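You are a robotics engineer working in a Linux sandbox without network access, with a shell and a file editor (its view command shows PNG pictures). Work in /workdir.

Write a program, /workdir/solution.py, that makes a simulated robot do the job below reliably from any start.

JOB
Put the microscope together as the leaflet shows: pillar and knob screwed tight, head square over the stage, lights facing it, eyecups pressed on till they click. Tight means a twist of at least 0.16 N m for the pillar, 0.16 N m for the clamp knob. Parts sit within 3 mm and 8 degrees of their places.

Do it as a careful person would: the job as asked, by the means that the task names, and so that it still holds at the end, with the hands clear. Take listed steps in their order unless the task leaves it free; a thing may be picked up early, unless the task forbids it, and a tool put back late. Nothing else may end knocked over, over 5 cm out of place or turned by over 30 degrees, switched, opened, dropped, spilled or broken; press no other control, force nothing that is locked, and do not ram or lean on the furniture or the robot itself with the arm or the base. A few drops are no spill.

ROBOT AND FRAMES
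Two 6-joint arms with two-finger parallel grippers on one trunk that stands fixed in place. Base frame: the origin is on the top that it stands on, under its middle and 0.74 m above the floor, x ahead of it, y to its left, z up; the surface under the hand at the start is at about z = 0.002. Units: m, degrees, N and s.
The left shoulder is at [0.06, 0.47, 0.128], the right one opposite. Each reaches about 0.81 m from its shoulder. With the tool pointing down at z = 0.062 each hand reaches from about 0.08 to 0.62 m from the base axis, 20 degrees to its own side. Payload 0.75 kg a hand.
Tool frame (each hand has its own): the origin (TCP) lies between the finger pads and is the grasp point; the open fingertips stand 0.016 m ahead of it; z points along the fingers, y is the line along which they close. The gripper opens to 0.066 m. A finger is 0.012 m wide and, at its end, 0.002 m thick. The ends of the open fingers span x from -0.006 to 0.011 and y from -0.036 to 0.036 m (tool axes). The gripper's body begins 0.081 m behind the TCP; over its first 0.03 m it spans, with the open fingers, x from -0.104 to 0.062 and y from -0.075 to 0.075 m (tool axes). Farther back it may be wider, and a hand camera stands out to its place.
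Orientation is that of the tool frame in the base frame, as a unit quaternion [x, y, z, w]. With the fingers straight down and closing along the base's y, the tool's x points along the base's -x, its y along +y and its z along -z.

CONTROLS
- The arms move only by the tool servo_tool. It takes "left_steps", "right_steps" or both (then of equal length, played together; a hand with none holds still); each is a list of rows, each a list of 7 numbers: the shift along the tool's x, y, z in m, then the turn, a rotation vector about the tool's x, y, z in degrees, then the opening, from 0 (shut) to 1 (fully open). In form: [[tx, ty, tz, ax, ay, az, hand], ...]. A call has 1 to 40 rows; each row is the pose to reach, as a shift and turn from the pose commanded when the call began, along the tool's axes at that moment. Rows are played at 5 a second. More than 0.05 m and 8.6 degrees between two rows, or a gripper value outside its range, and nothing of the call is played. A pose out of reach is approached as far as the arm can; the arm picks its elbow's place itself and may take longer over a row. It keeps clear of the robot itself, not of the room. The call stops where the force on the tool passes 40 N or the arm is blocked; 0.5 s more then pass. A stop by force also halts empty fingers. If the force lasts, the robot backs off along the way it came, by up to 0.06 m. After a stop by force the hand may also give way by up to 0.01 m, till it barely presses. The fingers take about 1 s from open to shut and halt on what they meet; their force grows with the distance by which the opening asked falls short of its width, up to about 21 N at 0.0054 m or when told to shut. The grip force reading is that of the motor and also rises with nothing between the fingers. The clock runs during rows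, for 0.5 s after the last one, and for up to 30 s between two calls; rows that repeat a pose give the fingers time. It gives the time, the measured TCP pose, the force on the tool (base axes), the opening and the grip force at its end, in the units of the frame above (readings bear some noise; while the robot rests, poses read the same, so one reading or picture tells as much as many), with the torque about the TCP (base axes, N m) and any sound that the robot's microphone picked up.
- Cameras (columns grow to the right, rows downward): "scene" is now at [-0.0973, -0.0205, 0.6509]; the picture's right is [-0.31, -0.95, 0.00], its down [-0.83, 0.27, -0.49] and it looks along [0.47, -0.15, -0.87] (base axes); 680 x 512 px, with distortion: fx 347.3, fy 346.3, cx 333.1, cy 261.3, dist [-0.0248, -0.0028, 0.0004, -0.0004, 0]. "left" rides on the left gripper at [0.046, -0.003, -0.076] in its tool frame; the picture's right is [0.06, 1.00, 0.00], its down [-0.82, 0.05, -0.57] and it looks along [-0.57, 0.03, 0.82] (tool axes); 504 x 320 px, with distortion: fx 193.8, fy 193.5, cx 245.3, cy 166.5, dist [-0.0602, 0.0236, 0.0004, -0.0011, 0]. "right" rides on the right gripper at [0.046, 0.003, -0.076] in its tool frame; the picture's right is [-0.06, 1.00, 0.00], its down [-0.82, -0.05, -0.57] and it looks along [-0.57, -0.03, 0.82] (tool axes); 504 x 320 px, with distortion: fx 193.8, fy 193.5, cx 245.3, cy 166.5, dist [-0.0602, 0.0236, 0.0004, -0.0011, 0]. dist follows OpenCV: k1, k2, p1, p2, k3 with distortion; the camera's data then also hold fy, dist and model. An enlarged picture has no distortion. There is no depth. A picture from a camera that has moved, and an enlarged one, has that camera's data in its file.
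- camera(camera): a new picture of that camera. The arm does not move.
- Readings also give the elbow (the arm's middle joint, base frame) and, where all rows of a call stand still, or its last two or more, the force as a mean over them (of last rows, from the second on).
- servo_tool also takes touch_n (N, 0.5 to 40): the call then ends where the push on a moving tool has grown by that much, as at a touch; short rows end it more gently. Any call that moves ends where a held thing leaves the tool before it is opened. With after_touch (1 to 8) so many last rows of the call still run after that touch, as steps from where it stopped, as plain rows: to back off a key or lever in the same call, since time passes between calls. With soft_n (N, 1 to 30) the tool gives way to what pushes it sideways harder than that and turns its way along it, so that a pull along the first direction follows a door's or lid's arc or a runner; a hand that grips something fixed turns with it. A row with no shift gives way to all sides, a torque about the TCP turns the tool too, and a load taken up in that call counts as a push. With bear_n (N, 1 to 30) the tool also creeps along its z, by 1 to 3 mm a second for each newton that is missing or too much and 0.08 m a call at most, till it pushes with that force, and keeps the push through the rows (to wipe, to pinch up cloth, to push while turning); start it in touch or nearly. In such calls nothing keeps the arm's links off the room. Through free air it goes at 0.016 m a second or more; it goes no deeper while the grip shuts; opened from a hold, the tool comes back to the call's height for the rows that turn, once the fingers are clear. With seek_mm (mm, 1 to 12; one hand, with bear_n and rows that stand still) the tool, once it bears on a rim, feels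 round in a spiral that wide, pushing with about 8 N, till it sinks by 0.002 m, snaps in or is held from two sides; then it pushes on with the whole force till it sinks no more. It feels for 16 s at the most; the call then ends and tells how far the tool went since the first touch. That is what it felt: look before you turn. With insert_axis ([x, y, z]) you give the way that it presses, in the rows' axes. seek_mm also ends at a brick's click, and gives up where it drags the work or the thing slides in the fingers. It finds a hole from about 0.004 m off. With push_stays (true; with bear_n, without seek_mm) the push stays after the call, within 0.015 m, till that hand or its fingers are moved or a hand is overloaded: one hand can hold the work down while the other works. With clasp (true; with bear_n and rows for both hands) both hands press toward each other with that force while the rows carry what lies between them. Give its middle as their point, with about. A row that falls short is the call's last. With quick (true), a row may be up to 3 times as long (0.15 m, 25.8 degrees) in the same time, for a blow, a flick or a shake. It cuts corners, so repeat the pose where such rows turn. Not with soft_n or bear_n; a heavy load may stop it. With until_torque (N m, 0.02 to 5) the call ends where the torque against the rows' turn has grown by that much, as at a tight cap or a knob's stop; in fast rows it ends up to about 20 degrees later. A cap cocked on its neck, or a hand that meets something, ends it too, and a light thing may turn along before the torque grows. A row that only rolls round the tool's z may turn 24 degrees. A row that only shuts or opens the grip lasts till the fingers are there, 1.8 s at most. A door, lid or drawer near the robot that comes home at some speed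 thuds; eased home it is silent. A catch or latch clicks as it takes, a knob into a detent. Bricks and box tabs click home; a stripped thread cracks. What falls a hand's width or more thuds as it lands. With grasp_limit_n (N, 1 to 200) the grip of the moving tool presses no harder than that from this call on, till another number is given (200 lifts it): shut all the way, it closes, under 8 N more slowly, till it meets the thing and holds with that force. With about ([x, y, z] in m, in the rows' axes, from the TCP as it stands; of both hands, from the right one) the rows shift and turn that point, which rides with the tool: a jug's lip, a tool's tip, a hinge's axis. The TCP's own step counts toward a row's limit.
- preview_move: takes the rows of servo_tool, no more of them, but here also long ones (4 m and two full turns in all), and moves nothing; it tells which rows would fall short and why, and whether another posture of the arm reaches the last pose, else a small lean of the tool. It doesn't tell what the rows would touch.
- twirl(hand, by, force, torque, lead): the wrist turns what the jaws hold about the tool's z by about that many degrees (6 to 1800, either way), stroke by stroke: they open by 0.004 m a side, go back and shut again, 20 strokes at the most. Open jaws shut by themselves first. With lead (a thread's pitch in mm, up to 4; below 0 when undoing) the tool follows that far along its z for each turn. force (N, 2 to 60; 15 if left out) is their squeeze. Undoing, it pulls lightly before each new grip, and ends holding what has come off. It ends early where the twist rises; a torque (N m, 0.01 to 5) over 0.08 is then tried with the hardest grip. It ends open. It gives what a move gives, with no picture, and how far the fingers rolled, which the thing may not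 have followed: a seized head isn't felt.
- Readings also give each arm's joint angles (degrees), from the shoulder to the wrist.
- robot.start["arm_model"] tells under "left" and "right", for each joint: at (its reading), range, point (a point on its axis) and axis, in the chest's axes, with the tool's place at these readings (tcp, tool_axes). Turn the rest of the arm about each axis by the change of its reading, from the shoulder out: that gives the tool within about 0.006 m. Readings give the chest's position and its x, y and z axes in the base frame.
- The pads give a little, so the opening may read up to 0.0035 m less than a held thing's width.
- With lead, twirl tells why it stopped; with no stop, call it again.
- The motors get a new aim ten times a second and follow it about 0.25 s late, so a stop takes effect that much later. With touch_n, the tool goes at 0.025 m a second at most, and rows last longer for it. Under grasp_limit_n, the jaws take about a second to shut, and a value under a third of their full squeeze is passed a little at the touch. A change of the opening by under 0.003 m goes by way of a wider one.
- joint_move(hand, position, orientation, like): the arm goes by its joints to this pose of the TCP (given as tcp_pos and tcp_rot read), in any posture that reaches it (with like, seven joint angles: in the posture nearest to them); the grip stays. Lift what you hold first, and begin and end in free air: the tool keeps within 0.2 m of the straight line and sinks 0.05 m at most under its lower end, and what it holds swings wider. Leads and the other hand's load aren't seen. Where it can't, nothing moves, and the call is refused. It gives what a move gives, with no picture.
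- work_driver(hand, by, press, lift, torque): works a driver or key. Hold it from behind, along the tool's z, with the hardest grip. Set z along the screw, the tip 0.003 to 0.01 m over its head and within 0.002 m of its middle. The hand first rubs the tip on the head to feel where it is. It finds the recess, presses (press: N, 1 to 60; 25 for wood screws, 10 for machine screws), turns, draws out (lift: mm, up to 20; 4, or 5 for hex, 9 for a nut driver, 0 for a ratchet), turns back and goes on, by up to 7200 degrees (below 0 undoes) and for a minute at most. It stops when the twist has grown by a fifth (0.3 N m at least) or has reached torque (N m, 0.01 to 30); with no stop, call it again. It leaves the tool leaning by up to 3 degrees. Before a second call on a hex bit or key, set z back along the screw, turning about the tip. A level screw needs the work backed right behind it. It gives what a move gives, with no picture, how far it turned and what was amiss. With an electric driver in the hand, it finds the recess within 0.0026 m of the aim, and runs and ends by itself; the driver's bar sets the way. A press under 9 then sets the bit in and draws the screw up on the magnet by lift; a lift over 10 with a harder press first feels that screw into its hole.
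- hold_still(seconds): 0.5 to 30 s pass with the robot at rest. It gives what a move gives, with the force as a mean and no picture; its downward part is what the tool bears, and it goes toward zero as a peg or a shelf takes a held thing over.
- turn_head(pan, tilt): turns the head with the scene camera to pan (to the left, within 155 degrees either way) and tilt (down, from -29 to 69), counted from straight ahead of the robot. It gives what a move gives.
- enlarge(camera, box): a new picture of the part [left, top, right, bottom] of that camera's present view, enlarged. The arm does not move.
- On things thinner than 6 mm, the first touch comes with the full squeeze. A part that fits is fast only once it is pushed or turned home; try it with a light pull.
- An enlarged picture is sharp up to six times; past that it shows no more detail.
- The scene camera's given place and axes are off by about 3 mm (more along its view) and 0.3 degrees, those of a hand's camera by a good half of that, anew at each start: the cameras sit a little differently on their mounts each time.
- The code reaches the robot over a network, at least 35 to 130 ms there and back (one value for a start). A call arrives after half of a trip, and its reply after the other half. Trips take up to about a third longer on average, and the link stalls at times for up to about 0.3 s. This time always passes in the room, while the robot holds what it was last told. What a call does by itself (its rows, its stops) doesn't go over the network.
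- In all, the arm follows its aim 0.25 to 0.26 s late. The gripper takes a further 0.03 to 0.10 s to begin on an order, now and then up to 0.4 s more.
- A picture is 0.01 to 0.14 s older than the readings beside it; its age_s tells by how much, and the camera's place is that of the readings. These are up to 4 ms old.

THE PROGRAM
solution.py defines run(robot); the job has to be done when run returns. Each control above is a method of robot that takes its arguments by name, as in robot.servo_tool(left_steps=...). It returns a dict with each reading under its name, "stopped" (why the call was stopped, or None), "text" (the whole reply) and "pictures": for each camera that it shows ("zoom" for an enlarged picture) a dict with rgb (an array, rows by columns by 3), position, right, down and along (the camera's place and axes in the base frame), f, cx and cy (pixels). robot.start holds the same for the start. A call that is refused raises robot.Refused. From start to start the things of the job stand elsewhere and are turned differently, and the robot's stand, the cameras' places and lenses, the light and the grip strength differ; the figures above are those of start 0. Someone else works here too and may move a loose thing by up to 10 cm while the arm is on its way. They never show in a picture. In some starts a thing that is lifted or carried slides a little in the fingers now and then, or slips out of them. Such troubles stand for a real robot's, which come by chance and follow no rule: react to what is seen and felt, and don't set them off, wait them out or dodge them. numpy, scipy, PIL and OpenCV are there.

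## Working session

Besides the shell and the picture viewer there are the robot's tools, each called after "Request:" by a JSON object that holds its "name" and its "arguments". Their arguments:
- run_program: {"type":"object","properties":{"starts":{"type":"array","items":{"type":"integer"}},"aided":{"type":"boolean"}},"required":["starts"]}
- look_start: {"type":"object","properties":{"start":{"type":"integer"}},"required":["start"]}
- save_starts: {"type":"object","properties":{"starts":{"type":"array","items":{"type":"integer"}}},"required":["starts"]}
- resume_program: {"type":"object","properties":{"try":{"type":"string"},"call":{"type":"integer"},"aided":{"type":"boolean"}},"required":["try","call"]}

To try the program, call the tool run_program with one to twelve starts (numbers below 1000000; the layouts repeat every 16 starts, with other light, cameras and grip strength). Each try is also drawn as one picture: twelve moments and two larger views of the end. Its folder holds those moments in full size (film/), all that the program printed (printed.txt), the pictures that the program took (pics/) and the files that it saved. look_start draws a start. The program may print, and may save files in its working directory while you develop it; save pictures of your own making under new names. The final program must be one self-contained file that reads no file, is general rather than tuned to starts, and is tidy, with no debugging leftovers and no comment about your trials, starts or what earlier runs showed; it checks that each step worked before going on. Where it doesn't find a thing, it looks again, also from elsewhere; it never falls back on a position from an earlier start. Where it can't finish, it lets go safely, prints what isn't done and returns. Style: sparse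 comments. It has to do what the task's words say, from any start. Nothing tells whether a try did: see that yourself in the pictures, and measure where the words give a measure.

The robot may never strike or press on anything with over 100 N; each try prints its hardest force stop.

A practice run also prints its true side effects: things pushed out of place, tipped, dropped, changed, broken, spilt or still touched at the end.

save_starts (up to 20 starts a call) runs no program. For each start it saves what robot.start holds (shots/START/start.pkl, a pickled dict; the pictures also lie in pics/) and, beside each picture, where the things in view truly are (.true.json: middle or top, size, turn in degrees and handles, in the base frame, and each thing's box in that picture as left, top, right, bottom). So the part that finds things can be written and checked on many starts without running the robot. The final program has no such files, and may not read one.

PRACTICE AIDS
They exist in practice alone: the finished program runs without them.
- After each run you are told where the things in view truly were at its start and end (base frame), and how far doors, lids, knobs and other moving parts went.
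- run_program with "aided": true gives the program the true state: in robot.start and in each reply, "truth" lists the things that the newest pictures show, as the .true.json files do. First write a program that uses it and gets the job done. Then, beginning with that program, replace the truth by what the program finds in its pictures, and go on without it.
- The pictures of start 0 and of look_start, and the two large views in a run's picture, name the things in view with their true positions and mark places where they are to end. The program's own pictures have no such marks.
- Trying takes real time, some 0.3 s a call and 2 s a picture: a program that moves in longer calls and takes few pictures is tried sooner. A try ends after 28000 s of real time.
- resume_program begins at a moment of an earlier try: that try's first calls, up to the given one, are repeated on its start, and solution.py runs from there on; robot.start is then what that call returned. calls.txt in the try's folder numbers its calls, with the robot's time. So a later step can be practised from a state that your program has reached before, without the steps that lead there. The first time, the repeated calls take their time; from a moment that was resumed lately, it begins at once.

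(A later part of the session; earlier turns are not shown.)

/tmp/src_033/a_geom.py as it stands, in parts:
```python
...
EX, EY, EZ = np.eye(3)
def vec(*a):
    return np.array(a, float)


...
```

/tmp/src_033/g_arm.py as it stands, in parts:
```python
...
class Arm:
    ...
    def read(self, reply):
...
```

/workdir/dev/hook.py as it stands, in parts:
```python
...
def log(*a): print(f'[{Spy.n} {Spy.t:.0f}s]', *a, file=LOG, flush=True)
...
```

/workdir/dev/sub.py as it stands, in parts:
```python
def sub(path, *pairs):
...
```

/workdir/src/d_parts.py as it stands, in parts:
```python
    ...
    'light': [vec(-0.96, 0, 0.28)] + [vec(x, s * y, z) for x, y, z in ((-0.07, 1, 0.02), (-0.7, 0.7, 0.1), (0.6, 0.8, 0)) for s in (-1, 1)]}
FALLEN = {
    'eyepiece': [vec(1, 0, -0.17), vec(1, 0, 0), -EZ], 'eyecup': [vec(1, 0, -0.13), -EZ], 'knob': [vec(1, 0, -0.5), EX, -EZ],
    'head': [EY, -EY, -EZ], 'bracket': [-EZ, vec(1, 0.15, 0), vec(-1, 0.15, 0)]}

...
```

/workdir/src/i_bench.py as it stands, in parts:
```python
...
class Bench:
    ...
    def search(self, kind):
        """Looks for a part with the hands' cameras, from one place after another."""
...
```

```bash
cd /workdir; cat src/g_arm.py; cat dev/drops.py; cat dev/inject.py
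```

```text
# ---------------------------------------------------------------- the arms

WIDEST = 0.066
PLAY = vec(0.32, 0.46, 0.53, 0.21, 0.11, 0.33)  # degrees by which friction keeps each joint behind its aim
STIFFNESS = 2000  # N for each m by which the aim lies too deep
SAG = vec(0, -0.65, -0.55, 0.1, 0, 0)


class Trouble(Exception):
    pass


def fell_short(reply):
    return 'out of reach' in reply['text']


def zoom_box(view, points, border):
    at = view.project(points)
    low, high = np.maximum(at.min(0) - border, 0), np.minimum(at.max(0) + border, view.size)
    return [int(v) for v in np.r_[low, high]] if np.all(high - low > 12) else None


class Eye(Body):
    """One of the robot's cameras, on the head or on an arm."""

    def __init__(self, robot, name, picture, hand=None):
        super().__init__(parent=hand)
        self.robot, self.name = robot, name
        self.T, self.white = camera_pose(picture), white_of(picture)
        self.lens = view_of(picture, self, self.white)

    def view(self, balance=False):
        picture = self.robot.camera(camera=self.name)['pictures'][self.name]
        if balance:
            self.white = white_of(picture)
        return view_of(picture, self, self.white)

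    def zoom(self, points, border=8):
        """A list with an enlarged view of the points, or with none if they are out of sight."""
        box = zoom_box(self.lens, points, border)
        return [view_of(self.robot.enlarge(camera=self.name, box=box)['pictures']['zoom'], self, self.white)] if box else []

    def tiles(self, box, across, down):
        us, vs = np.linspace(box[0], box[2], across + 1), np.linspace(box[1], box[3], down + 1)
        pairs = [np.array([[us[i], vs[j]], [us[i + 1], vs[j + 1]]]) for i in range(across) for j in range(down)]
        return [view for pair in pairs for view in self.zoom(self.lens.eye + self.lens.rays(pair), 3)]


class Arm:
    """An arm, with a running estimate of how its true joints and hand differ from their readings."""

    def __init__(self, robot, side):
        self.robot, self.side = robot, side
        self.hand = Body(PALM)
        self.fingers = [Body(mesh, parent=self.hand) for mesh in FINGERS]
        self.error = np.zeros(12)
        self.spread = np.diag(np.r_[1.2, 1.2, 1.5, 2.2, 2.5, 2.5, [3 * MM] * 3, [0.006] * 3] ** 2)
        self.q, self.held, self.grasp, self.opening = None, None, None, WIDEST
        self.calibrated, self.clicked, self.drags = False, False, []
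        self.read(robot.start)
        self.aim, self.play = self.q, PLAY
        self.eye = Eye(robot, side, robot.start['pictures'][side], self.hand)

    @property
    def T(self):
        return self.hand.T

    def true(self, q):
        return moved(chain(self.side, q + self.error[:6])[0], self.error[6:])

    def reach(self, poses, margin=1.0):
        """The readings at which the hand truly has these poses; NaN where it can't."""
        q = joints_for(self.side, rot(-self.error[9:]) @ poses[..., :3, :3], poses[..., :3, 3] - self.error[6:9]) - self.error[:6]
        good = np.all((q > LIMITS[:, 0] + margin) & (q < LIMITS[:, 1] - margin), -1) & (q[..., 4] > 8)
        return np.where(good[..., None], q, np.nan)

    def joints(self, T, margin=1.0):
        q = self.reach(T, margin)
        return None if np.isnan(q).any() else q

    def near(self, T):
        q = self.joints(T, -5)
        if q is None:
            raise Trouble(f'the {self.side} arm does not reach')
        return q

    def note(self, T, q):
        """Takes up a reading of the tool's pose, with joint angles that are near it."""
        weight = np.repeat([1 / (0.1 * MM), 1 / 0.001], 3)
        J = weight[:, None] * jacobian(self.side, q)
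        q = q + np.linalg.solve(J.T @ J + np.eye(6) / 0.3 ** 2, J.T @ (weight * gap(chain(self.side, q)[0], T)))
        if self.q is not None:
            travel = np.abs(q - self.q)
            self.spread += np.diag(np.r_[0.03 ** 2 * (travel + travel.mean()), np.repeat([0.1 * MM, 0.0002], 3) ** 2 * (travel.sum() + 10)])
        self.q, self.hand.T = q, self.true(q)

    def read(self, reply):
        value = lambda name: reply[f'{self.side}_{name}']
        self.note(pose(Rotation.from_quat(value('tcp_rot')).as_matrix(), value('tcp_pos')),
                  np.delete(value('joint angles'), 2) * MIRROR[self.side])
        self.width, self.force, self.torque = value('grip_width'), vec(*value('force')), vec(*value('torque'))
        for finger, sign in zip(self.fingers, (1, -1)):
            finger.local = shift(0, sign * self.width / 2, 0)
        return reply

    def slopes(self):
        return np.hstack([jacobian(self.side, self.q + self.error[:6]), np.eye(6)])

    def doubt(self):
        A = self.slopes()
        return np.linalg.inv(A @ self.spread @ A.T)

    def learn(self, covariance):
        """Takes up the hand's pose as the pictures have just shown it."""
        A, seen = self.slopes(), self.T
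        before = A @ self.spread @ A.T
        gain = self.spread @ A.T @ np.linalg.inv(before)
        self.error += gain @ gap(self.true(self.q), seen)
        self.error[6:] += gap(self.true(self.q), seen)
        self.spread += gain @ (covariance + np.linalg.inv(doubt(0.4, 0.12)) - before) @ gain.T

    def links(self):
        """Bodies that enclose the upper arm and the forearm."""
        places = chain(self.side, self.q)[1]
        return [Body(LINK, pose(swing(EZ, b - a), a)) for a, b in zip(places[1:3], places[2:4])]

    def servo(self, rows, **options):
        reply = self.read(self.robot.servo_tool(**{self.side + '_steps': [[float(v) for v in row] for row in rows]}, **options))
        self.clicked |= any(f'heard: {sound}' in reply['text'] for sound in ('snap', 'click'))
        if 'commanded pose is now the measured' in reply['text']:
            self.aim = self.q - SAG
        elif fell_short(reply):
            self.aim = self.q
        return reply

    def stay(self, rows=1, **options):
        return self.servo([[0] * 6 + [self.opening / WIDEST]] * rows, **options)

    def grip(self, opening, newtons=200):
        self.opening = min(opening, WIDEST)
        self.stay(2, grasp_limit_n=newtons)

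    def press(self, newtons, rows=5, slide=np.zeros(3), **options):
        """Pushes straight down, at one place or along a level slide."""
        now, lower, onward = (chain(self.side, q)[0] for q in (self.q, *(self.near(shift(d) @ self.T) for d in (-0.01 * EZ, slide))))
        axis, step = (apply(inv(now), T[:3, 3]) for T in (lower, onward))
        steps = [np.r_[step * k / rows, 0, 0, 0, self.opening / WIDEST] for k in range(1, rows + 1)]
        reply = self.servo(np.round(steps, 6), bear_n=newtons, insert_axis=[float(v) for v in unit(axis)], **options)
        sunk = self.near(raised(self.T, -newtons / STIFFNESS))
        if not reply['stopped']:
            self.aim = sunk + np.clip(8 * (sunk - self.q), -self.play, self.play)

    def relax(self):
        """Takes the aim back to where the arm stands, so that it presses on nothing."""
        step = inv(chain(self.side, self.aim + SAG)[0]) @ chain(self.side, self.q + SAG)[0]
        self.aim = self.q
        self.servo([np.r_[step[:3, 3], np.degrees(rotvec(step)), self.opening / WIDEST] * np.r_[[s] * 6, 1] for s in (0.5, 1)])

    def roll(self, to, stride=23, **options):
        """Turns the last joint to that angle; tells whether something stopped it."""
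        steps = np.linspace(0, to - self.aim[5], int(abs(to - self.aim[5]) / stride) + 2)[1:]
        stopped = self.servo([[0, 0, 0, 0, 0, a, self.opening / WIDEST] for a in steps], **options)['stopped']
        self.aim = np.r_[self.aim[:5], self.q[5]]
        return bool(stopped)

    def twist(self, degrees):
        """Turns a little further, and gives the twist on the held part, without the wrist's own drag."""
        self.servo([[0, 0, 0, 0, 0, degrees, self.opening / WIDEST]])
        self.aim = self.aim + np.r_[0, 0, 0, 0, 0, degrees]
        return self.torque[2] - np.clip(np.median(self.drags or [0.1]), 0.04, 0.2)

    def follow(self, path, touching=False):
        """Plays joint angles, a row each, aiming ahead of the joints' friction."""
        while len(path):
            part, path = path[:20], path[20:]
            start, before, rows, play = self.q, self.q, [], self.play
            lead = old_lead = np.clip(self.aim - self.q, -play, play)
            origin = inv(chain(self.side, self.aim + SAG)[0])
            for q in part:
                lead = np.clip(lead + 8 * (q - before), -play, play)
                step, before, self.aim = origin @ chain(self.side, q + lead + SAG)[0], q, q + lead
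                rows.append(np.r_[step[:3, 3], np.degrees(rotvec(step)), self.opening / WIDEST])
            reply = self.servo(rows)
            if reply['stopped']:
                raise Trouble(f'the {self.side} arm was stopped: {reply["stopped"]}')
            if fell_short(reply):
                if norm(gap(self.T, self.true(before))[:3]) > 0.008:
                    raise Trouble(f'the {self.side} arm falls short')
            elif not touching:
                if np.abs(before - start).max() < 2:
                    beyond = np.clip((self.q - before) * np.sign(lead), -0.2, 0.2) * (np.abs(lead - old_lead) > 1.5 * play)
                    self.play = np.clip(play - 0.2 * beyond, 0.4 * PLAY, 1.4 * PLAY)
                driven = (np.abs(self.q - start) > 0.25) & (np.abs(lead) == play)
                self.aim = self.q + np.where(driven, np.sign(lead) * self.play, np.clip(self.aim - self.q, -self.play, self.play))

    def paced(self, stations, stride):
        """Rows through the joint angles of the stations, with a gentle start and end."""
        fine = np.concatenate([np.linspace(a, b, int(np.abs(b - a).max() / 4) + 2) for a, b in zip(stations, stations[1:])])
        poses = [chain(self.side, q)[0] for q in fine]
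        steps = np.array([gap(a, b) for a, b in zip(poses, poses[1:])])
        cost = np.maximum(np.linalg.norm(steps[:, :3], axis=1) / stride, np.degrees(np.linalg.norm(steps[:, 3:], axis=1)) / 6.5)
        way = np.r_[0, np.cumsum(cost + 1e-9)]
        speeds = np.r_[0.5, np.ones(int(way[-1])), 0.5] if way[-1] > 0.2 else np.ones(1)
        marks = np.cumsum(speeds) / speeds.sum() * way[-1]
        return np.column_stack([np.interp(marks, way, column) for column in fine.T])

    def line(self, A, B, margin=1.0):
        """Joint angles along the straight line between two poses, or None."""
        d = gap(A, B)
        stations = [self.joints(moved(A, d * s), margin) for s in np.linspace(0, 1, int(norm(d[:3]) / 0.015) + 2)]
        if any(q is None for q in stations) or np.abs(np.diff(stations, axis=0)).max() > 45:
            return None
        return stations

    def glide(self, T, stride=0.015, touching=False):
        stations = self.line(self.T, T, -5)
        if stations is None:
            raise Trouble(f'the {self.side} arm has no straight way')
        self.follow(self.paced([self.q] + stations[1:], stride), touching)

    def settle(self, T, mm=0.8, point=np.zeros(3)):
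        """Brings a point that rides on the hand to its place."""
        for tries in range(6):
            miss = apply(T, point) - apply(self.T, point)
            slack = mm * (1 + 0.1 * tries)
            if norm(miss * (1, 1, 0.6)) < slack * MM and np.degrees(norm(gap(self.T, T)[3:])) < max(slack, 0.8):
                break
            self.glide(T)

# ---- drop tests without assembly, development only
KINDS = ['head', 'knob', 'eyecup', 'bracket', 'eyepiece', 'pillar', 'light']
class Ready(Exception): pass
_choose = Job.choose
def choose(self, seats):
    part, move, direct = _choose(self, seats)
    if direct: raise Ready(part, move)
    return part, move, direct
Job.choose = choose
def run(robot):
    robot = Spy(robot); chance = np.random.default_rng(int(robot.start['pictures']['scene']['rgb'].sum()))
    job = Job(robot); job.survey(); results = []
    for kind in KINDS:
        seats = [s for s in job.seats if s.kind == kind]; dropped = False; trouble = None; setbacks = 0; job.shuffles = 0; verdict = 'FAILED'; t0 = Spy.t
        Spy.base = Spy.n
        for _ in range(12):
            try:
                if trouble: job.recover(trouble)
                trouble = None
                held = [a for a in job.arms.values() if a.held]
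                if held: job.put_aside(held[0]); continue
                if dropped and any(p.kind == kind for p in job.missing): job.search(kind); continue
                if dropped:
                    job.latest = target
                job.fill(seats)
            except Ready as r:
                part, move = r.args
                if dropped and part is not target: verdict = 'OTHER'; break
                try:
                    if dropped:
                        job.approach(part, move); job.back_off(move.arm); verdict = 'ready'; log('READY', kind); break
                    job.pick(part, move); arm = move.arm; job.lift(arm, 0.03)
                    seat = min(seats, key=lambda s: norm(s.T[:3, 3] - move.end[:3, 3]))
                    path = arm.paced(route(job.room(part), arm, raised(move.end, seat.entry + 0.02) @ inv(part.local)), 0.03)
                    arm.follow(path[:max(1, int(len(path) * chance.uniform(0.0, 0.55)))])
                    log('INJECT drop', kind, part.middle * 1000, 'lowest', round(lowest(part) * 1000))
                    arm.servo([[0] * 6 + [1]] * 2); arm.grip(0); dropped, target = True, part; job.intent = None
                    trouble = Trouble('injected drop'); t0 = Spy.t
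                except Misjudged: job.intent = None
                except (Trouble, robot.Refused) as e: trouble = e; setbacks += 1
            except Misjudged: job.intent = None
            except (Trouble, robot.Refused) as e:
                trouble = e; setbacks += 1
            except Exception:
                log(traceback.format_exc()); trouble = Trouble('crash'); setbacks += 1
            if setbacks > 2: break
        if trouble:
            try: job.recover(trouble)
            except Exception: log('recover failed', traceback.format_exc())
        results.append(f'{kind}:{verdict}{"" if dropped else "(undropped)"}/{setbacks}/{Spy.t - t0:.0f}s'); log('VERDICT', results[-1])
    job.leave(); print(' '.join(results)); log('END')

# ---- fault injection, development only
FAULTS = []
_carry = Bench.carry
def carry(self, arm, T):
    if arm.held and arm.held.kind in FAULTS and not any(s.part is arm.held for s in self.seats):
        FAULTS.remove(arm.held.kind)
        path = arm.paced(route(self.room(arm.held), arm, T), 0.03)
        arm.follow(path[:max(2, int(len(path) * CHANCE.uniform(0.15, 0.6)))])
        log('INJECT drop', arm.held.kind, arm.held.middle * 1000, 'lowest', round(lowest(arm.held) * 1000))
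        arm.servo([[0] * 6 + [1]] * 2); arm.grip(0)
        raise Trouble('injected drop')
    return _carry(self, arm, T)
Bench.carry = carry
_fill = Job.fill
def fill(self, seats):
    if 'base@' + seats[0].kind in FAULTS:
        FAULTS.remove('base@' + seats[0].kind)
        self.base.T = shift(level(CHANCE.uniform(0, 360)) * CHANCE.uniform(0.02, 0.07)) @ turned(self.base.T, EZ, CHANCE.uniform(-20, 20))
        log('INJECT base belief moved')
    return _fill(self, seats)
Job.fill = fill
_run2 = run
def run(robot):
    global CHANCE
    CHANCE = np.random.default_rng(int(robot.start['pictures']['scene']['rgb'].sum()))
    FAULTS.extend(CHANCE.choice(['head', 'head', 'head', 'bracket', 'bracket', 'pillar', 'plate', 'light', 'knob', 'eyepiece', 'eyepiece', 'eyecup', 'eyecup', 'base@light', 'base@bracket', 'base@eyepiece'], 3, replace=False))
    FAULTS[:] = sorted(set(str(f) for f in FAULTS))
    log('FAULTS', FAULTS)
    _run2(robot)
```

```bash
cd /workdir; cat dev/hook.py; ls runs | sed 's/_start.*//' | uniq -c | tail -15
```

```text
# ---- development only
import pickle, os, time, glob, traceback
np.set_printoptions(precision=1, suppress=True, linewidth=200)
KIND={'microscope base':'base','gooseneck light':'light','stage plate':'plate','focus bracket':'bracket','microscope head':'head','eyepiece':'eyepiece','pillar':'pillar','clamp knob':'knob','eyecup':'eyecup'}
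LOG = open('log.txt', 'w')
def log(*a): print(f'[{Spy.n} {Spy.t:.0f}s]', *a, file=LOG, flush=True)
class Spy:
    n = 0; t = 0; truth = []; views = []
    def __init__(self, robot): self.r = robot; self.start = robot.start; self.Refused = robot.Refused
    def __getattr__(self, name):
        def call(**k):
            if Spy.n > 1700: raise RuntimeError('too many calls')
            try: r = getattr(self.r, name)(**k)
            except self.Refused as e:
                Spy.n += 1; log('REFUSED', name, e); raise
            Spy.n += 1; Spy.t = r.get('time_s', Spy.t)
            if r.get('truth') and k.get('camera') == 'scene':
                Spy.truth = r['truth']
            if name not in ('camera', 'enlarge', 'turn_head'):
                extra = {a: np.round(b, 2).tolist() if isinstance(b, list) else b for a, b in k.items() if not a.endswith('steps') and a not in ('grasp_limit_n', 'insert_axis')}
                s = 'left' if 'left_steps' in k or k.get('hand') == 'left' else 'right'
                keep = [l for l in r['text'].splitlines() if not l.startswith(('left_', 'right_', 'left joints', 'right joints', 'chest', 'head pan', 'truth', 'time_s'))]
                if extra or r.get('stopped') or keep:
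                    log('    >', name, extra, 'F', r.get(s + '_mean force', r[s + '_force']), 'Tq', r[s + '_torque'], 'w', r[s + '_grip_width'], '|', ' / '.join(keep)[:400])
            return r
        return call
def draw(view, bodies, others=(), k=1):
    im = (np.clip(view.rgb * 0.85, 0, 1) ** 0.7 * 255).astype(np.uint8)
    im = cv2.resize(im, None, fx=k, fy=k, interpolation=cv2.INTER_CUBIC)
    for b in bodies:
        o = Outline(view, b, list(bodies) + list(others), spacing=5, most=500)
        o.search(3)
        for p, t, fa in zip(o.at, o.match(1.2)[1], o.faint):
            cv2.circle(im, tuple(np.round(((p + .5) * k - .5) * 16).astype(int)), 12, ((0, 255, 255) if fa else (0, 255, 0)) if t > .25 else ((255, 0, 255) if fa else (255, 0, 0)), -1, cv2.LINE_AA, 4)
    return im
def strip(ims, name, h=320):
    ims = [cv2.resize(i, (i.shape[1] * h // i.shape[0], h), interpolation=cv2.INTER_AREA) for i in ims]
    cv2.imwrite(name, np.hstack(ims)[..., ::-1])
def pr(d): return f'{d[:3] * 1000} {np.degrees(d[3:])}'
def wrap_log(cls, name, after=None, before=None):
    f = getattr(cls, name)
    def g(self, *a, **k):
        t0 = time.process_time()
        if before: before(self, *a, **k)
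        r = f(self, *a, **k)
        if after:
            cpu = time.process_time() - t0
            log(name, after(self, r, *a), f'cpu {cpu:.0f}' * (cpu > 3))
        return r
    setattr(cls, name, g)
wrap_log(Bench, 'sight', before=lambda s, arm, views, *a: setattr(Spy, 'views', views))
_look = Bench.look
def look(self, arm, subjects, *a, **k):
    T0 = arm.T; L = {b: b.local for b in subjects}; q = None
    try:
        q = _look(self, arm, subjects, *a, **k)
        log('  look', arm.side[0], 'hand', pr(gap(T0, arm.T)), '|', ' | '.join(f'{b.kind} q={q[b]:.2f} {pr(gap(L[b], b.local))}' for b in subjects))
        return q
    finally:
        strip([draw(v, self.parts + arm.fingers, self.robot_bodies()) for v in Spy.views], f'look{Spy.n:04d}{"x" * (q is None)}.jpg')
Bench.look = look
_map_of = map_of
def map_of(*a):
    Spy.top = _map_of(*a); return Spy.top
def show_map(s, r, *a):
    strip([draw(Spy.top, s.parts, s.robot_bodies())], f'map{Spy.n:04d}.jpg', 800)
    return 'missing ' + str([p.kind for p in s.missing])
def mv(m): return f'{m.arm.side} lean {m.grasp.lean} depth {m.grasp.depth} open {m.grasp.opening*1000:.0f} ' + (f'q {m.arm.joints(m.start @ m.grasp.tool)}' if m.start is not None else '') + (f' -> {m.arm.joints(m.end @ m.grasp.tool)} end {m.end[:3,3]*1000}' if m.end is not None else '') if m.arm else 'none'
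def truth(bench, parts):
    if not Spy.truth: return
    bench.robot.camera(camera='scene')
    for p in parts:
        ts = [t for t in Spy.truth if KIND.get(t['name']) == p.kind]
        if ts:
            t = min(ts, key=lambda t: norm(vec(*t['centre']) - p.middle))
            log('      truth', p.kind, 'est-true', (p.middle - t['centre']) * 1000, 'true', t['centre'], 'yaw', t.get('yaw'), f'(est {heading(p.T[:3,0]):.1f})', 'tilt', t.get('tilt'), f'(est {angle(p.T[:3,2],EZ):.1f})', t.get('foot_top_z'))
for n in 'survey', 'review', 'search': wrap_log(Bench, n, show_map)
wrap_log(Bench, 'calibrate', lambda s, r, arm: f'{arm.side} {arm.error[:6]} {arm.error[6:9]*1000} eye {arm.eye.local[:3,3]*1000}')
wrap_log(Bench, 'inspect', lambda s, r, p: truth(s, [p]))
wrap_log(Handler, 'plan', lambda s, r, part, *a: f'{part.kind} at {part.middle*1000} cost {r[0]:.2f} direct {r[2]} ' + mv(r[1]))
wrap_log(Handler, 'aside', lambda s, r, part, *a: f'{part.kind} at {part.middle*1000} up {np.round(part.T[2,:3],2).tolist()} ' + mv(r) + (f' up {np.round(r.end[2,:3],2).tolist()}' if r.arm else ''))
wrap_log(Handler, 'pick', lambda s, r, part, m: f'{part.kind} width {m.arm.width*1000:.1f} of {m.grasp.width*1000:.1f}')
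wrap_log(Handler, 'lower', lambda s, r, *a: f'{r*1000:.1f}', before=lambda s, arm, *a, **k: (log('  before lower: in hand', arm.held.local[:3,3]*1000, np.degrees(np.arcsin(arm.held.local[:2,2]))), truth(s, [arm.held, s.base])))
wrap_log(Handler, 'set_down', lambda s, r, arm, T: truth(s, [s.latest]))
wrap_log(Job, 'catches', lambda s, r, *a: r)
wrap_log(Job, 'click', lambda s, r, *a: r)
wrap_log(Job, 'screw', lambda s, r, *a: r)
wrap_log(Job, 'fasten', lambda s, r, arm, seat: (truth(s, [seat.part, s.base]), seat.kind, seat.miss(seat.part)[0] * 1000, np.round(seat.miss(seat.part)[1:], 1), [(t.kind, t.miss(t.part, True)[0] * 1000, round(t.miss(t.part, True)[2], 1)) for t in s.seats if t.part and t.kind in ('head', 'bracket')])[1:])
wrap_log(Job, 'recover', before=lambda s, e: log('RECOVER', repr(e), ' < '.join(f'{f.name}:{f.lineno}' for f in traceback.extract_tb(e.__traceback__)[::-1] if f.name != 'g')) or save(s, 'recover'))
wrap_log(Job, 'fill', before=lambda s, seats: (log('==== STEP', seats[0].kind), save(s, 'step_' + seats[0].kind)))
wrap_log(Job, 'refasten', before=lambda s, seat: (log('==== REFASTEN', seat.kind), save(s, 'refasten_' + seat.kind)))
wrap_log(Job, 'tighten', lambda s, r, arm, seat: (r, seat.turned, np.round(arm.drags, 2).tolist(), yaws(s)), before=lambda s, arm, seat: log('tighten from', seat.turned, yaws(s)))
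wrap_log(Job, 'square', lambda s, r, arm, seat: (s.head.miss(s.head.part, True)[0] * 1000, s.head.miss(s.head.part, True)[2]))
wrap_log(Arm, 'twist', lambda s, r, d: f'{d} q5 {s.q[5]:.1f} -> {r:.2f}')
def yaws(b):
    if not Spy.truth: return ''
    b.robot.camera(camera='scene')
    return {t['name'].split()[-1]: t['yaw'] for t in Spy.truth if t['name'] in ('clamp knob', 'focus bracket', 'pillar', 'microscope base')}
wrap_log(Handler, 'drag', lambda s, r, part: part.middle * 1000, before=lambda s, part: log('DRAG', part.middle * 1000))
_find_slip = find_slip
def find_slip(arm, *a):
    L = arm.held.local; r = _find_slip(arm, *a); log('  find_slip', arm.held.kind, r, pr(gap(L, arm.held.local))); return r
wrap_log(Arm, 'roll', lambda s, r, *a: f'{r} q5 {s.q[5]:.0f} T {s.T[:3,3]*1000} tq {s.torque[2]} F {s.force} w {s.width*1000:.1f}')
_find_lie = find_lie
def find_lie(part, *a):
    T = part.T; _find_lie(part, *a); turn = np.degrees(norm(gap(T, part.T)[3:])) if part.kind == 'light' else angle(T[:3, 2], part.T[:3, 2])
    if abs(turn) > 15: log('  find_lie turned', part.kind, round(turn), 'up', np.round(part.T[2, :3], 2).tolist(), 'lowest', round(lowest(part) * 1000, 1))
_escape = escape
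def escape(room, arm):
    r = _escape(room, arm); log('ESCAPE', arm.q, '->', r[-1], room.clearance(arm, arm.q), room.clearance(arm, r[-1])); return r
Misjudged.__init__ = lambda s: log('MISJUDGED')
_glide = Arm.glide
def glide(self, T, *a, **k):
    d0 = gap(self.T, T); _glide(self, T, *a, **k); log('      glide', pr(d0), '->', pr(gap(self.T, T)), 'F', self.force)
Arm.glide = glide
ALL_MESHES = dict(MESHES, palm=PALM, f0=FINGERS[0], f1=FINGERS[1], link=LINK)
def save(bench, name):
    class P(pickle.Pickler):
        def persistent_id(self, o):
            if isinstance(o, Spy): return ('robot',)
            if isinstance(o, Mesh): return ('mesh', [k for k, m in ALL_MESHES.items() if m is o][0])
            if isinstance(o, type) and o.__name__ in globals() and globals()[o.__name__] is o and o.__module__ == Bench.__module__: return ('cls', o.__name__)
    with open(f'{name}_{Spy.n}.pkl', 'wb') as f: P(f).dump(bench)
def load(robot, path):
    class U(pickle.Unpickler):
        def persistent_load(self, p): return robot if p[0] == 'robot' else ALL_MESHES[p[1]] if p[0] == 'mesh' else globals()[p[1]]
    path = glob.glob('/workdir/runs/' + path)[0]
    b = U(open(path, 'rb')).load(); Spy.n = int(path.split('_')[-1][:-4])
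    r = robot.hold_still(seconds=0.5)
    for arm in b.arms.values(): old = arm.q; arm.read(r); arm.aim = arm.aim + arm.q - old
    return b
RESUME = None
_run = run
def run(robot):
    robot = Spy(robot)
    try:
        if RESUME:
            job = load(robot, RESUME); job.assemble(); job.leave()
        else: _run(robot)
    except Exception:
        log(traceback.format_exc()); raise
    log('END')
      2 020
      1 021
      1 022
      1 023
      1 024
      4 025
      1 026
      1 027
      4 028
      1 029
      1 030
      6 031
     12 032
     12 033
      8 035
```

```bash
cd /workdir; for d in runs/02[0-9]_* runs/03[0-5]_*; do if [ -f $d/log.txt ]; then grep -H -i "left the tool" $d/log.txt | head -3 | cut -c1-170; fi; done; cat dev/lg.sh dev/sum.sh dev/off.py
```

```text
runs/020_start12/log.txt:[36 52s]     > servo_tool {} F [0.0, 1.8, 1.2] Tq [-0.03, -0.03, -0.05] w 0.0 | stopped in row 2 (right hand): the held thing left the tool; the 
runs/020_start12/log.txt:[36 52s] RECOVER Trouble('the right arm was stopped: stopped in row 2 (right hand): the held thing left the tool; the commanded pose is now the m
runs/028_start41/log.txt:[144 213s]     > servo_tool {} F [0.7, -2.3, 1.1] Tq [0.06, 0.03, -0.02] w 0.0001 | stopped in row 1 (left hand): the held thing left the tool; t
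runs/028_start41/log.txt:[144 213s] RECOVER Trouble('the left arm was stopped: stopped in row 1 (left hand): the held thing left the tool; the commanded pose is now the m
runs/028_start41/log.txt:[179 276s]     > servo_tool {} F [3.5, -6.9, 0.0] Tq [-0.02, -0.07, 0.01] w 0.0 | stopped in row 8 (left hand): the held thing left the tool; the
runs/032_start46/log.txt:[288 402s]     > servo_tool {} F [6.5, 3.2, 0.5] Tq [0.02, 0.05, -0.07] w 0.0 | heard: thud / stopped in row 13 (right hand): the held thing left
runs/032_start46/log.txt:[288 402s] RECOVER Trouble('the right arm was stopped: stopped in row 13 (right hand): the held thing left the tool; the commanded pose is now th
runs/033_start70/log.txt:[129 229s]     > servo_tool {} F [-6.5, -6.2, -3.2] Tq [-0.01, -0.08, -0.06] w 0.0002 | stopped in row 8 (right hand): the held thing left the to
runs/033_start70/log.txt:[129 229s] RECOVER Trouble('the right arm was stopped: stopped in row 8 (right hand): the held thing left the tool; the commanded pose is now the
runs/033_start73/log.txt:[562 840s]     > servo_tool {} F [-3.6, -0.2, -4.7] Tq [-0.03, -0.03, -0.03] w 0.0075 | heard: thud / stopped in row 9 (right hand): the held thi
runs/033_start73/log.txt:[562 840s] RECOVER Trouble('the right arm was stopped: stopped in row 9 (right hand): the held thing left the tool; the commanded pose is now the
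runs/035_start103/log.txt:[440 741s]     > servo_tool {} F [3.3, 4.9, 1.0] Tq [0.01, 0.04, 0.0] w 0.0 | stops so far: 1, the hardest at 42 N / stopped in row 2 (right han
runs/035_start103/log.txt:[440 741s] RECOVER Trouble('the right arm was stopped: stopped in row 2 (right hand): the held thing left the tool; the commanded pose is now th
runs/035_start103/log.txt:[516 818s]     > servo_tool {} F [0.1, 0.0, 1.7] Tq [0.0, 0.07, -0.02] w 0.0 | stops so far: 1, the hardest at 42 N / stopped in row 1 (right ha
runs/035_start106/log.txt:[471 814s]     > servo_tool {} F [0.6, 1.6, -0.1] Tq [-0.01, 0.05, 0.01] w 0.0 | stopped in row 1 (right hand): the held thing left the tool; th
runs/035_start106/log.txt:[471 814s] RECOVER Trouble('the right arm was stopped: stopped in row 1 (right hand): the held thing left the tool; the commanded pose is now th
#!/bin/sh
# lg.sh RUN lo hi [extra grep -v pattern]
awk -F'[][ ]' -v lo=$2 -v hi=$3 '/^\[[0-9]+ [0-9]+s\]/{on=($2>=lo && $2<=hi)} on' /workdir/runs/$1/log.txt | grep -v "${4:-glide\|viewgap\|truth base\|twist\|roll\|until_torque\|hold_still}" | grep -v "^  File\|^    [a-z^~]\|^ *$" | cut -c1-${W:-240}
#!/bin/sh
# short account of each try of a batch
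for d in /workdir/runs/$1_start*; do echo "== $d"; grep -E "aside|direct False|RECOVER|MISJ|find_side|find_in|REFASTEN|search|Traceback|square" $d/log.txt | grep -v "^ " | sed 's/q \[.*end/end/' | cut -c1-${W:-150} | head -${N:-25}; done
import os; os.environ['OMP_NUM_THREADS']=os.environ['OPENBLAS_NUM_THREADS']='1'
exec(open('/workdir/dev/lib.py').read())
class Fake:
    def __init__(s,n): s.start=pickle.load(open(f'/workdir/shots/{n}/start.pkl','rb'))
def offline(n):
    b=Job(Fake(n)); L=pickle.load(open(f'/workdir/dev/layout{n}.pkl','rb'))
    
    for k,T in L['parts']:
        p=next(p for p in b.missing if p.kind==k); p.T=T; b.missing.remove(p); b.parts.append(p)
    b.walls=L['walls']; b.spots=L['spots']; b.scene=Body(None,L['cam'])
    for arm in b.arms.values():
        T=pointing_down(arm.side,PARK[arm.side]); arm.note(T,arm.joints(T))
    def inspect(p):
        t=cKDTree(np.vstack([apply(o.T,o.mesh.skin) for o in b.parts if o.kind=='rack']))
        while lowest(p)<0 or (t.query(apply(p.T,p.mesh.skin))[0]<0.0012).sum()>6: p.T=shift(unit(b.scene.T[:3,3]-p.middle)*0.0005)@p.T
        b.inspected.append(p)
    b.inspect=inspect
    return b
ALL_MESHES = dict(MESHES, palm=PALM, f0=FINGERS[0], f1=FINGERS[1], link=LINK)
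def load(path):
    class U(pickle.Unpickler):
        def persistent_load(self, p): return None if p[0] == 'robot' else ALL_MESHES[p[1]] if p[0] == 'mesh' else globals()[p[1]]
    return U(open(glob.glob('/workdir/runs/'+path)[0], 'rb')).load()
def S(x,y,z,yaw=0): return pose(rot(EZ,yaw),vec(x,y,z)*MM)
def pic(run,name):
    d=f'/workdir/runs/{run}/pics/{name}'; j=json.load(open(d+'.json')); j['rgb']=cv2.imread(d+'.png')[...,::-1].copy()
    if 'f' not in j: j['f']=j['fx']
    return j
def names(run): return sorted(os.path.basename(f)[:-4] for f in glob.glob(f'/workdir/runs/{run}/pics/*.png'))
def chart_at(run,b,first):
    ns=names(run); k=[i for i,n in enumerate(ns) if int(n.split('_')[0])==first][0]
    return [view_of(pic(run,n),b.scene,b.scene.white) for n in ns[k:k+10]]
```

```bash
cd /workdir; grep -n "REFUSED" runs/035_start98/log.txt | head -3 | cut -c1-300; n=$(grep -n "REFUSED" runs/035_start98/log.txt | head -1 | cut -d: -f1); sed -n "$((n-14)),$((n+2))p" runs/035_start98/log.txt | cut -c1-420
```

```text
230:[463 536s] REFUSED servo_tool row 1 steps farther than a row can; nothing moved
233:[465 537s] REFUSED servo_tool row 1 steps farther than a row can; nothing moved
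[452 520s]     > servo_tool {} F [1.4, -8.8, 19.9] Tq [-1.12, -1.72, -0.84] w 0.0286 | stops so far: 4, the hardest at 48 N
[452 520s]       glide [-2.4  2.1 -1.8] [0.3 0.2 0.7] -> [-2.   1.8 -1.7] [-0.1  0.4  0.5] F [ 1.4 -8.8 19.9]
[453 521s]     > servo_tool {} F [0.6, -10.8, 22.8] Tq [-1.2, -1.96, -0.82] w 0.0286 | stops so far: 4, the hardest at 48 N
[453 521s]       glide [-2.   1.8 -1.7] [-0.1  0.4  0.5] -> [-2.   1.6 -1.6] [-0.3  0.3  0.7] F [  0.6 -10.8  22.8]
[454 522s]     > servo_tool {} F [-2.7, -12.3, 26.6] Tq [-1.17, -2.2, -0.97] w 0.0286 | stops so far: 4, the hardest at 48 N
[454 522s]       glide [-2.   1.6 -1.6] [-0.3  0.3  0.7] -> [-1.3 -1.1 -1.6] [-0.   0.1  0.1] F [ -2.7 -12.3  26.6]
[457 522s]   look r hand [ 2.5 -3.8 -5.1] [0.1 0.1 0.5] | eyepiece q=0.90 [-7.6 -0.4 -4.5] [-0.2 17.4 -0.2]
[457 522s] RECOVER Trouble('the eyepiece sits badly in the fingers') hover:1827 < set_down:1865 < put_aside:1912 < run:2469
[458 526s]     > hold_still {'seconds': 0.5} F [-3.04, -11.73, 26.1] Tq [-1.23, -2.24, -0.97] w 0.0286 | stops so far: 4, the hardest at 48 N
[459 527s]     > servo_tool {} F [-4.3, -11.5, 22.0] Tq [-1.06, -2.04, -1.05] w 0.0286 | stops so far: 4, the hardest at 48 N
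[460 530s]     > servo_tool {} F [-0.5, -0.1, -3.6] Tq [0.03, -0.12, -0.03] w 0.0286 | stops so far: 4, the hardest at 48 N
[460 530s]       glide [ 0.  0. 65.] [0. 0. 0.] -> [ 4.2 -5.8  6.3] [-0.3 -0.4 -1.6] F [-0.5 -0.1 -3.6]
[461 531s]     > hold_still {'seconds': 0.5} F [-0.55, -0.58, -3.47] Tq [0.03, -0.1, -0.01] w 0.0286 | stops so far: 4, the hardest at 48 N
[462 536s]     > servo_tool {} F [0.7, 0.4, -2.7] Tq [0.05, -0.03, 0.05] w 0.0286 | stops so far: 4, the hardest at 48 N
[463 536s] REFUSED servo_tool row 1 steps farther than a row can; nothing moved
[463 536s] RECOVER Refused('row 1 steps farther than a row can; nothing moved') _answer:53 < call:67 < call:2318 < servo:928 < follow:983 < carry:1467 < park:1476 < review:1565 < recover:2257 < run:2466
[464 537s]     > hold_still {'seconds': 0.5} F [0.27, 0.52, -2.41] Tq [0.09, 0.01, 0.07] w 0.0286 | stops so far: 4, the hardest at 48 N
```

```bash
cd /workdir; python - <<'E'
import re,glob,collections
d=collections.defaultdict(list)
for f in sorted(glob.glob('runs/03[1235]_start*/log.txt')):
    kind=None
    for l in open(f):
        m=re.search(r'\] pick (\w+) width ([\d.]+) of ([\d.]+)',l)
        if m: kind,w0=m[1],float(m[2]); continue
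        if 'fasten' in l or 'set_down' in l or 'RECOVER' in l or '] roll' in l: kind=None
        m=re.search(r'bear_n.* w ([\d.]+) \|',l)
        if m and kind: d[kind].append((round(float(m[1])*1000-w0,1),f[5:16]))
for k,v in d.items():
    v.sort(); print(k,len(v),v[:3],v[-3:])
E
```

```text
plate 36 [(-0.4, '032_start33'), (-0.2, '031_start43'), (-0.2, '032_start57')] [(0.0, '033_start76'), (0.0, '035_start10'), (0.1, '033_start71')]
light 165 [(-0.3, '031_start37'), (-0.3, '031_start37'), (-0.3, '031_start37')] [(0.1, '033_start17'), (0.1, '033_start69'), (0.4, '032_start32')]
pillar 80 [(-0.3, '032_start38'), (-0.3, '033_start69'), (-0.1, '031_start36')] [(0.2, '031_start40'), (0.2, '035_start10'), (0.3, '035_start96')]
bracket 37 [(-0.2, '032_start53'), (-0.1, '032_start33'), (0.0, '031_start36')] [(0.0, '033_start73'), (0.0, '033_start73'), (0.0, '033_start73')]
knob 48 [(-9.7, '033_start71'), (-0.6, '032_start32'), (-0.2, '032_start38')] [(0.0, '035_start99'), (0.1, '032_start33'), (0.2, '031_start44')]
head 30 [(-1.7, '035_start99'), (-1.7, '035_start99'), (-1.5, '035_start99')] [(-0.0, '032_start57'), (0.0, '032_start60'), (0.0, '033_start69')]
eyepiece 48 [(-0.2, '032_start34'), (-0.2, '032_start38'), (-0.1, '031_start42')] [(0.1, '032_start45'), (0.1, '033_start69'), (0.3, '032_start33')]
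eyecup 106 [(-1.9, '031_start40'), (-1.9, '031_start40'), (-1.4, '032_start45')] [(0.2, '033_start69'), (0.2, '033_start69'), (0.2, '033_start72')]
```

```bash
cd /workdir; sed -n "232,240p" runs/035_start98/log.txt | cut -c1-420; ls runs/035_start98/*.pkl | tr '\n' ' '; grep -E "^ *(46[0-6])\b" runs/035_start98/calls.txt | cut -c1-400
```

```text
[464 537s]     > hold_still {'seconds': 0.5} F [0.27, 0.52, -2.41] Tq [0.09, 0.01, 0.07] w 0.0286 | stops so far: 4, the hardest at 48 N
[465 537s] REFUSED servo_tool row 1 steps farther than a row can; nothing moved
[465 537s] recover failed Traceback (most recent call last):
  File "solution.py", line 2496, in run
    try: job.recover(trouble)
         ~~~~~~~~~~~^^^^^^^^^
  File "solution.py", line 2350, in g
    r = f(self, *a, **k)
  File "solution.py", line 2252, in recover
runs/035_start98/recover_122.pkl runs/035_start98/recover_143.pkl runs/035_start98/recover_164.pkl runs/035_start98/recover_196.pkl runs/035_start98/recover_247.pkl runs/035_start98/recover_268.pkl runs/035_start98/recover_288.pkl runs/035_start98/recover_308.pkl runs/035_start98/recover_34.pkl runs/035_start98/recover_340.pkl runs/035_start98/recover_378.pkl runs/035_start98/recover_396.pkl runs/035_start98/recover_416.pkl runs/035_start98/recover_433.pkl runs/035_start98/recover_457.pkl runs/035_start98/recover_463.pkl runs/035_start98/recover_545.pkl runs/035_start98/recover_55.pkl runs/035_start98/recover_75.pkl runs/035_start98/recover_96.pkl runs/035_start98/step_bracket_229.pkl runs/035_start98/step_bracket_263.pkl runs/035_start98/step_bracket_283.pkl runs/035_start98/step_bracket_303.pkl runs/035_start98/step_eyecup_179.pkl runs/035_start98/step_eyecup_212.pkl runs/035_start98/step_eyepiece_323.pkl runs/035_start98/step_eyepiece_356.pkl runs/035_start98/step_head_15.pkl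 runs/035_start98/step_head_50.pkl runs/035_start98/step_head_70.pkl runs/035_start98/step_head_90.pkl runs/035_start98/step_knob_111.pkl runs/035_start98/step_knob_138.pkl runs/035_start98/step_knob_158.pkl runs/035_start98/step_light_486.pkl runs/035_start98/step_light_523.pkl runs/035_start98/step_light_562.pkl 460 529.9 s servo_tool
461 530.9 s hold_still
462 535.7 s servo_tool
463 536.8 s hold_still
464 540.1 s servo_tool
465 540.1 s camera
466 541.2 s servo_tool
```

```bash
cd /workdir; cp -r src /tmp/src_035; cat dev/sub.py; cat > /tmp/e1.py <<'E'
exec(open('/workdir/dev/sub.py').read())
sub('src/d_parts.py', ("FALLEN = {", "vec(-1, 0.15, 0)]}"), """FALLEN = {
    'eyepiece': [vec(1, 0, 0.17), EX, -EZ], 'eyecup': [vec(1, 0, 0.13), -EZ], 'knob': [vec(0.88, 0, 0.48), EX, -EZ],
    'head': [vec(0.87, 0, 0.49), EX, EY, -EZ], 'bracket': [vec(1, -0.04, 0), vec(-1, -0.04, 0)]}""")
E
cat src/a_geom.py; sed -n 1,162p src/c_mesh.py | grep -n "class \|def \|self\.[a-z]* *[,=]"
```

```text
def sub(path, *pairs):
    path='/workdir/'+path
    s=open(path).read()
    for a,b in zip(pairs[::2],pairs[1::2]):
        if isinstance(a,tuple): a=s[s.index(a[0]):s.index(a[1],s.index(a[0]))] if a[1] else s[s.index(a[0]):]
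        assert a in s,(path,a)
        s=s.replace(a,b)
    open(path,'w').write(s)
import itertools
from copy import copy
from functools import cached_property

import cv2
import numpy as np
from scipy.spatial import cKDTree
from scipy.spatial.transform import Rotation

MM = 0.001
EX, EY, EZ = np.eye(3)


def vec(*a):
    return np.array(a, float)


def unit(v):
    return v / (np.linalg.norm(v, axis=-1, keepdims=True) + 1e-12)


def norm(v):
    return float(np.linalg.norm(v))


def rot(axis, degrees=None):
    v = np.asarray(axis, float)
    return cv2.Rodrigues(v if degrees is None else unit(v) * np.radians(degrees))[0]


def rotvec(R):
    return Rotation.from_matrix(R[:3, :3]).as_rotvec()


def pose(R=None, p=None):
    T = np.eye(4)
    if R is not None:
        T[:3, :3] = R[:3, :3]
    if p is not None:
        T[:3, 3] = p
    return T


def shift(*p):
    return pose(p=np.ravel(p))


def inv(T):
    return pose(T[:3, :3].T, -T[:3, :3].T @ T[:3, 3])


def apply(T, points):
    return points @ T[:3, :3].T + T[:3, 3]


def gap(A, B):
    """Shift and turn (rotation vector) that take pose A to pose B, in the base's axes."""
    return np.r_[B[:3, 3] - A[:3, 3], rotvec(B[:3, :3] @ A[:3, :3].T)]


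def moved(T, d):
    return pose(rot(d[3:]) @ T[:3, :3], T[:3, 3] + d[:3])


def turned(T, axis, degrees, about=None):
    about = T[:3, 3] if about is None else about
    R = rot(axis, degrees)
    return pose(R, about - R @ about) @ T


def angle(a, b):
    return float(np.degrees(np.arccos(np.clip(unit(a) @ unit(b), -1, 1))))


def swing(a, b):
    """The least rotation that takes direction a to direction b."""
    axis = np.cross(a, b)
    if norm(axis) < 1e-9:
        axis = np.cross(a, EX if abs(unit(a)[0]) < 0.9 else EY)
    return rot(axis, angle(a, b))


def heading(v):
    return float(np.degrees(np.arctan2(v[1], v[0])))


def level(degrees):
    return vec(np.cos(np.radians(degrees)), np.sin(np.radians(degrees)), 0)


def wrap(degrees):
    return (degrees + 180) % 360 - 180


def tool_axes(along, closing):
    z = unit(along)
    y = unit(closing - z * (closing @ z))
    return np.column_stack([np.cross(y, z), y, z])
8:def piece(profile, colour, at=None, half=(0, 0), sides=32):
24:def rod(a, b, r, colour, sides=12):
29:def loft(sections, colour):
36:def block(low, high, colour):
40:class Mesh:
41:    def __init__(self, *pieces):
42:        points, quads, colours, edges, self.groups = [], [], [], [], []
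57:        self.points, self.quads, self.colours = map(np.concatenate, (points, quads, colours))
58:        q = self.corners = self.points[self.quads]
60:        self.areas = np.linalg.norm(cross, axis=1) / 2
61:        self.normals = cross / (2 * self.areas[:, None] + 1e-30)
63:        self.edges = e = e[np.linalg.norm(self.points[e[:, 0]] - self.points[e[:, 1]], axis=1) > 0.05 * MM]
65:        self.sharp = (bend < 0.8) | (self.colours[e[:, 2]] != self.colours[e[:, 3]])
66:        self.balls = []
71:        self.middle = (self.points.min(0) + self.points.max(0)) / 2
72:        self.radius = np.linalg.norm(self.points - self.middle, axis=1).max()
74:    def dots(self, spacing):
85:    def skin(self):
88:    def facing(self, eye):
91:    def cast(self, eye, rays):
95:        for group, (middle, radius) in zip(self.groups, self.balls):
115:    def outline(self, eye):
121:class Body:
124:    def __init__(self, mesh=None, local=None, parent=None, kind=None):
125:        self.mesh, self.parent, self.kind = mesh, parent, kind
126:        self.local = np.eye(4) if local is None else local
129:    def T(self):
133:    def T(self, T):
134:        self.local = T if self.parent is None else inv(self.parent.T) @ T
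137:    def middle(self):
140:    def attach(self, parent):
142:        self.parent = parent
145:    def rides_on(self, other):
149:def cast(bodies, eye, rays):
```

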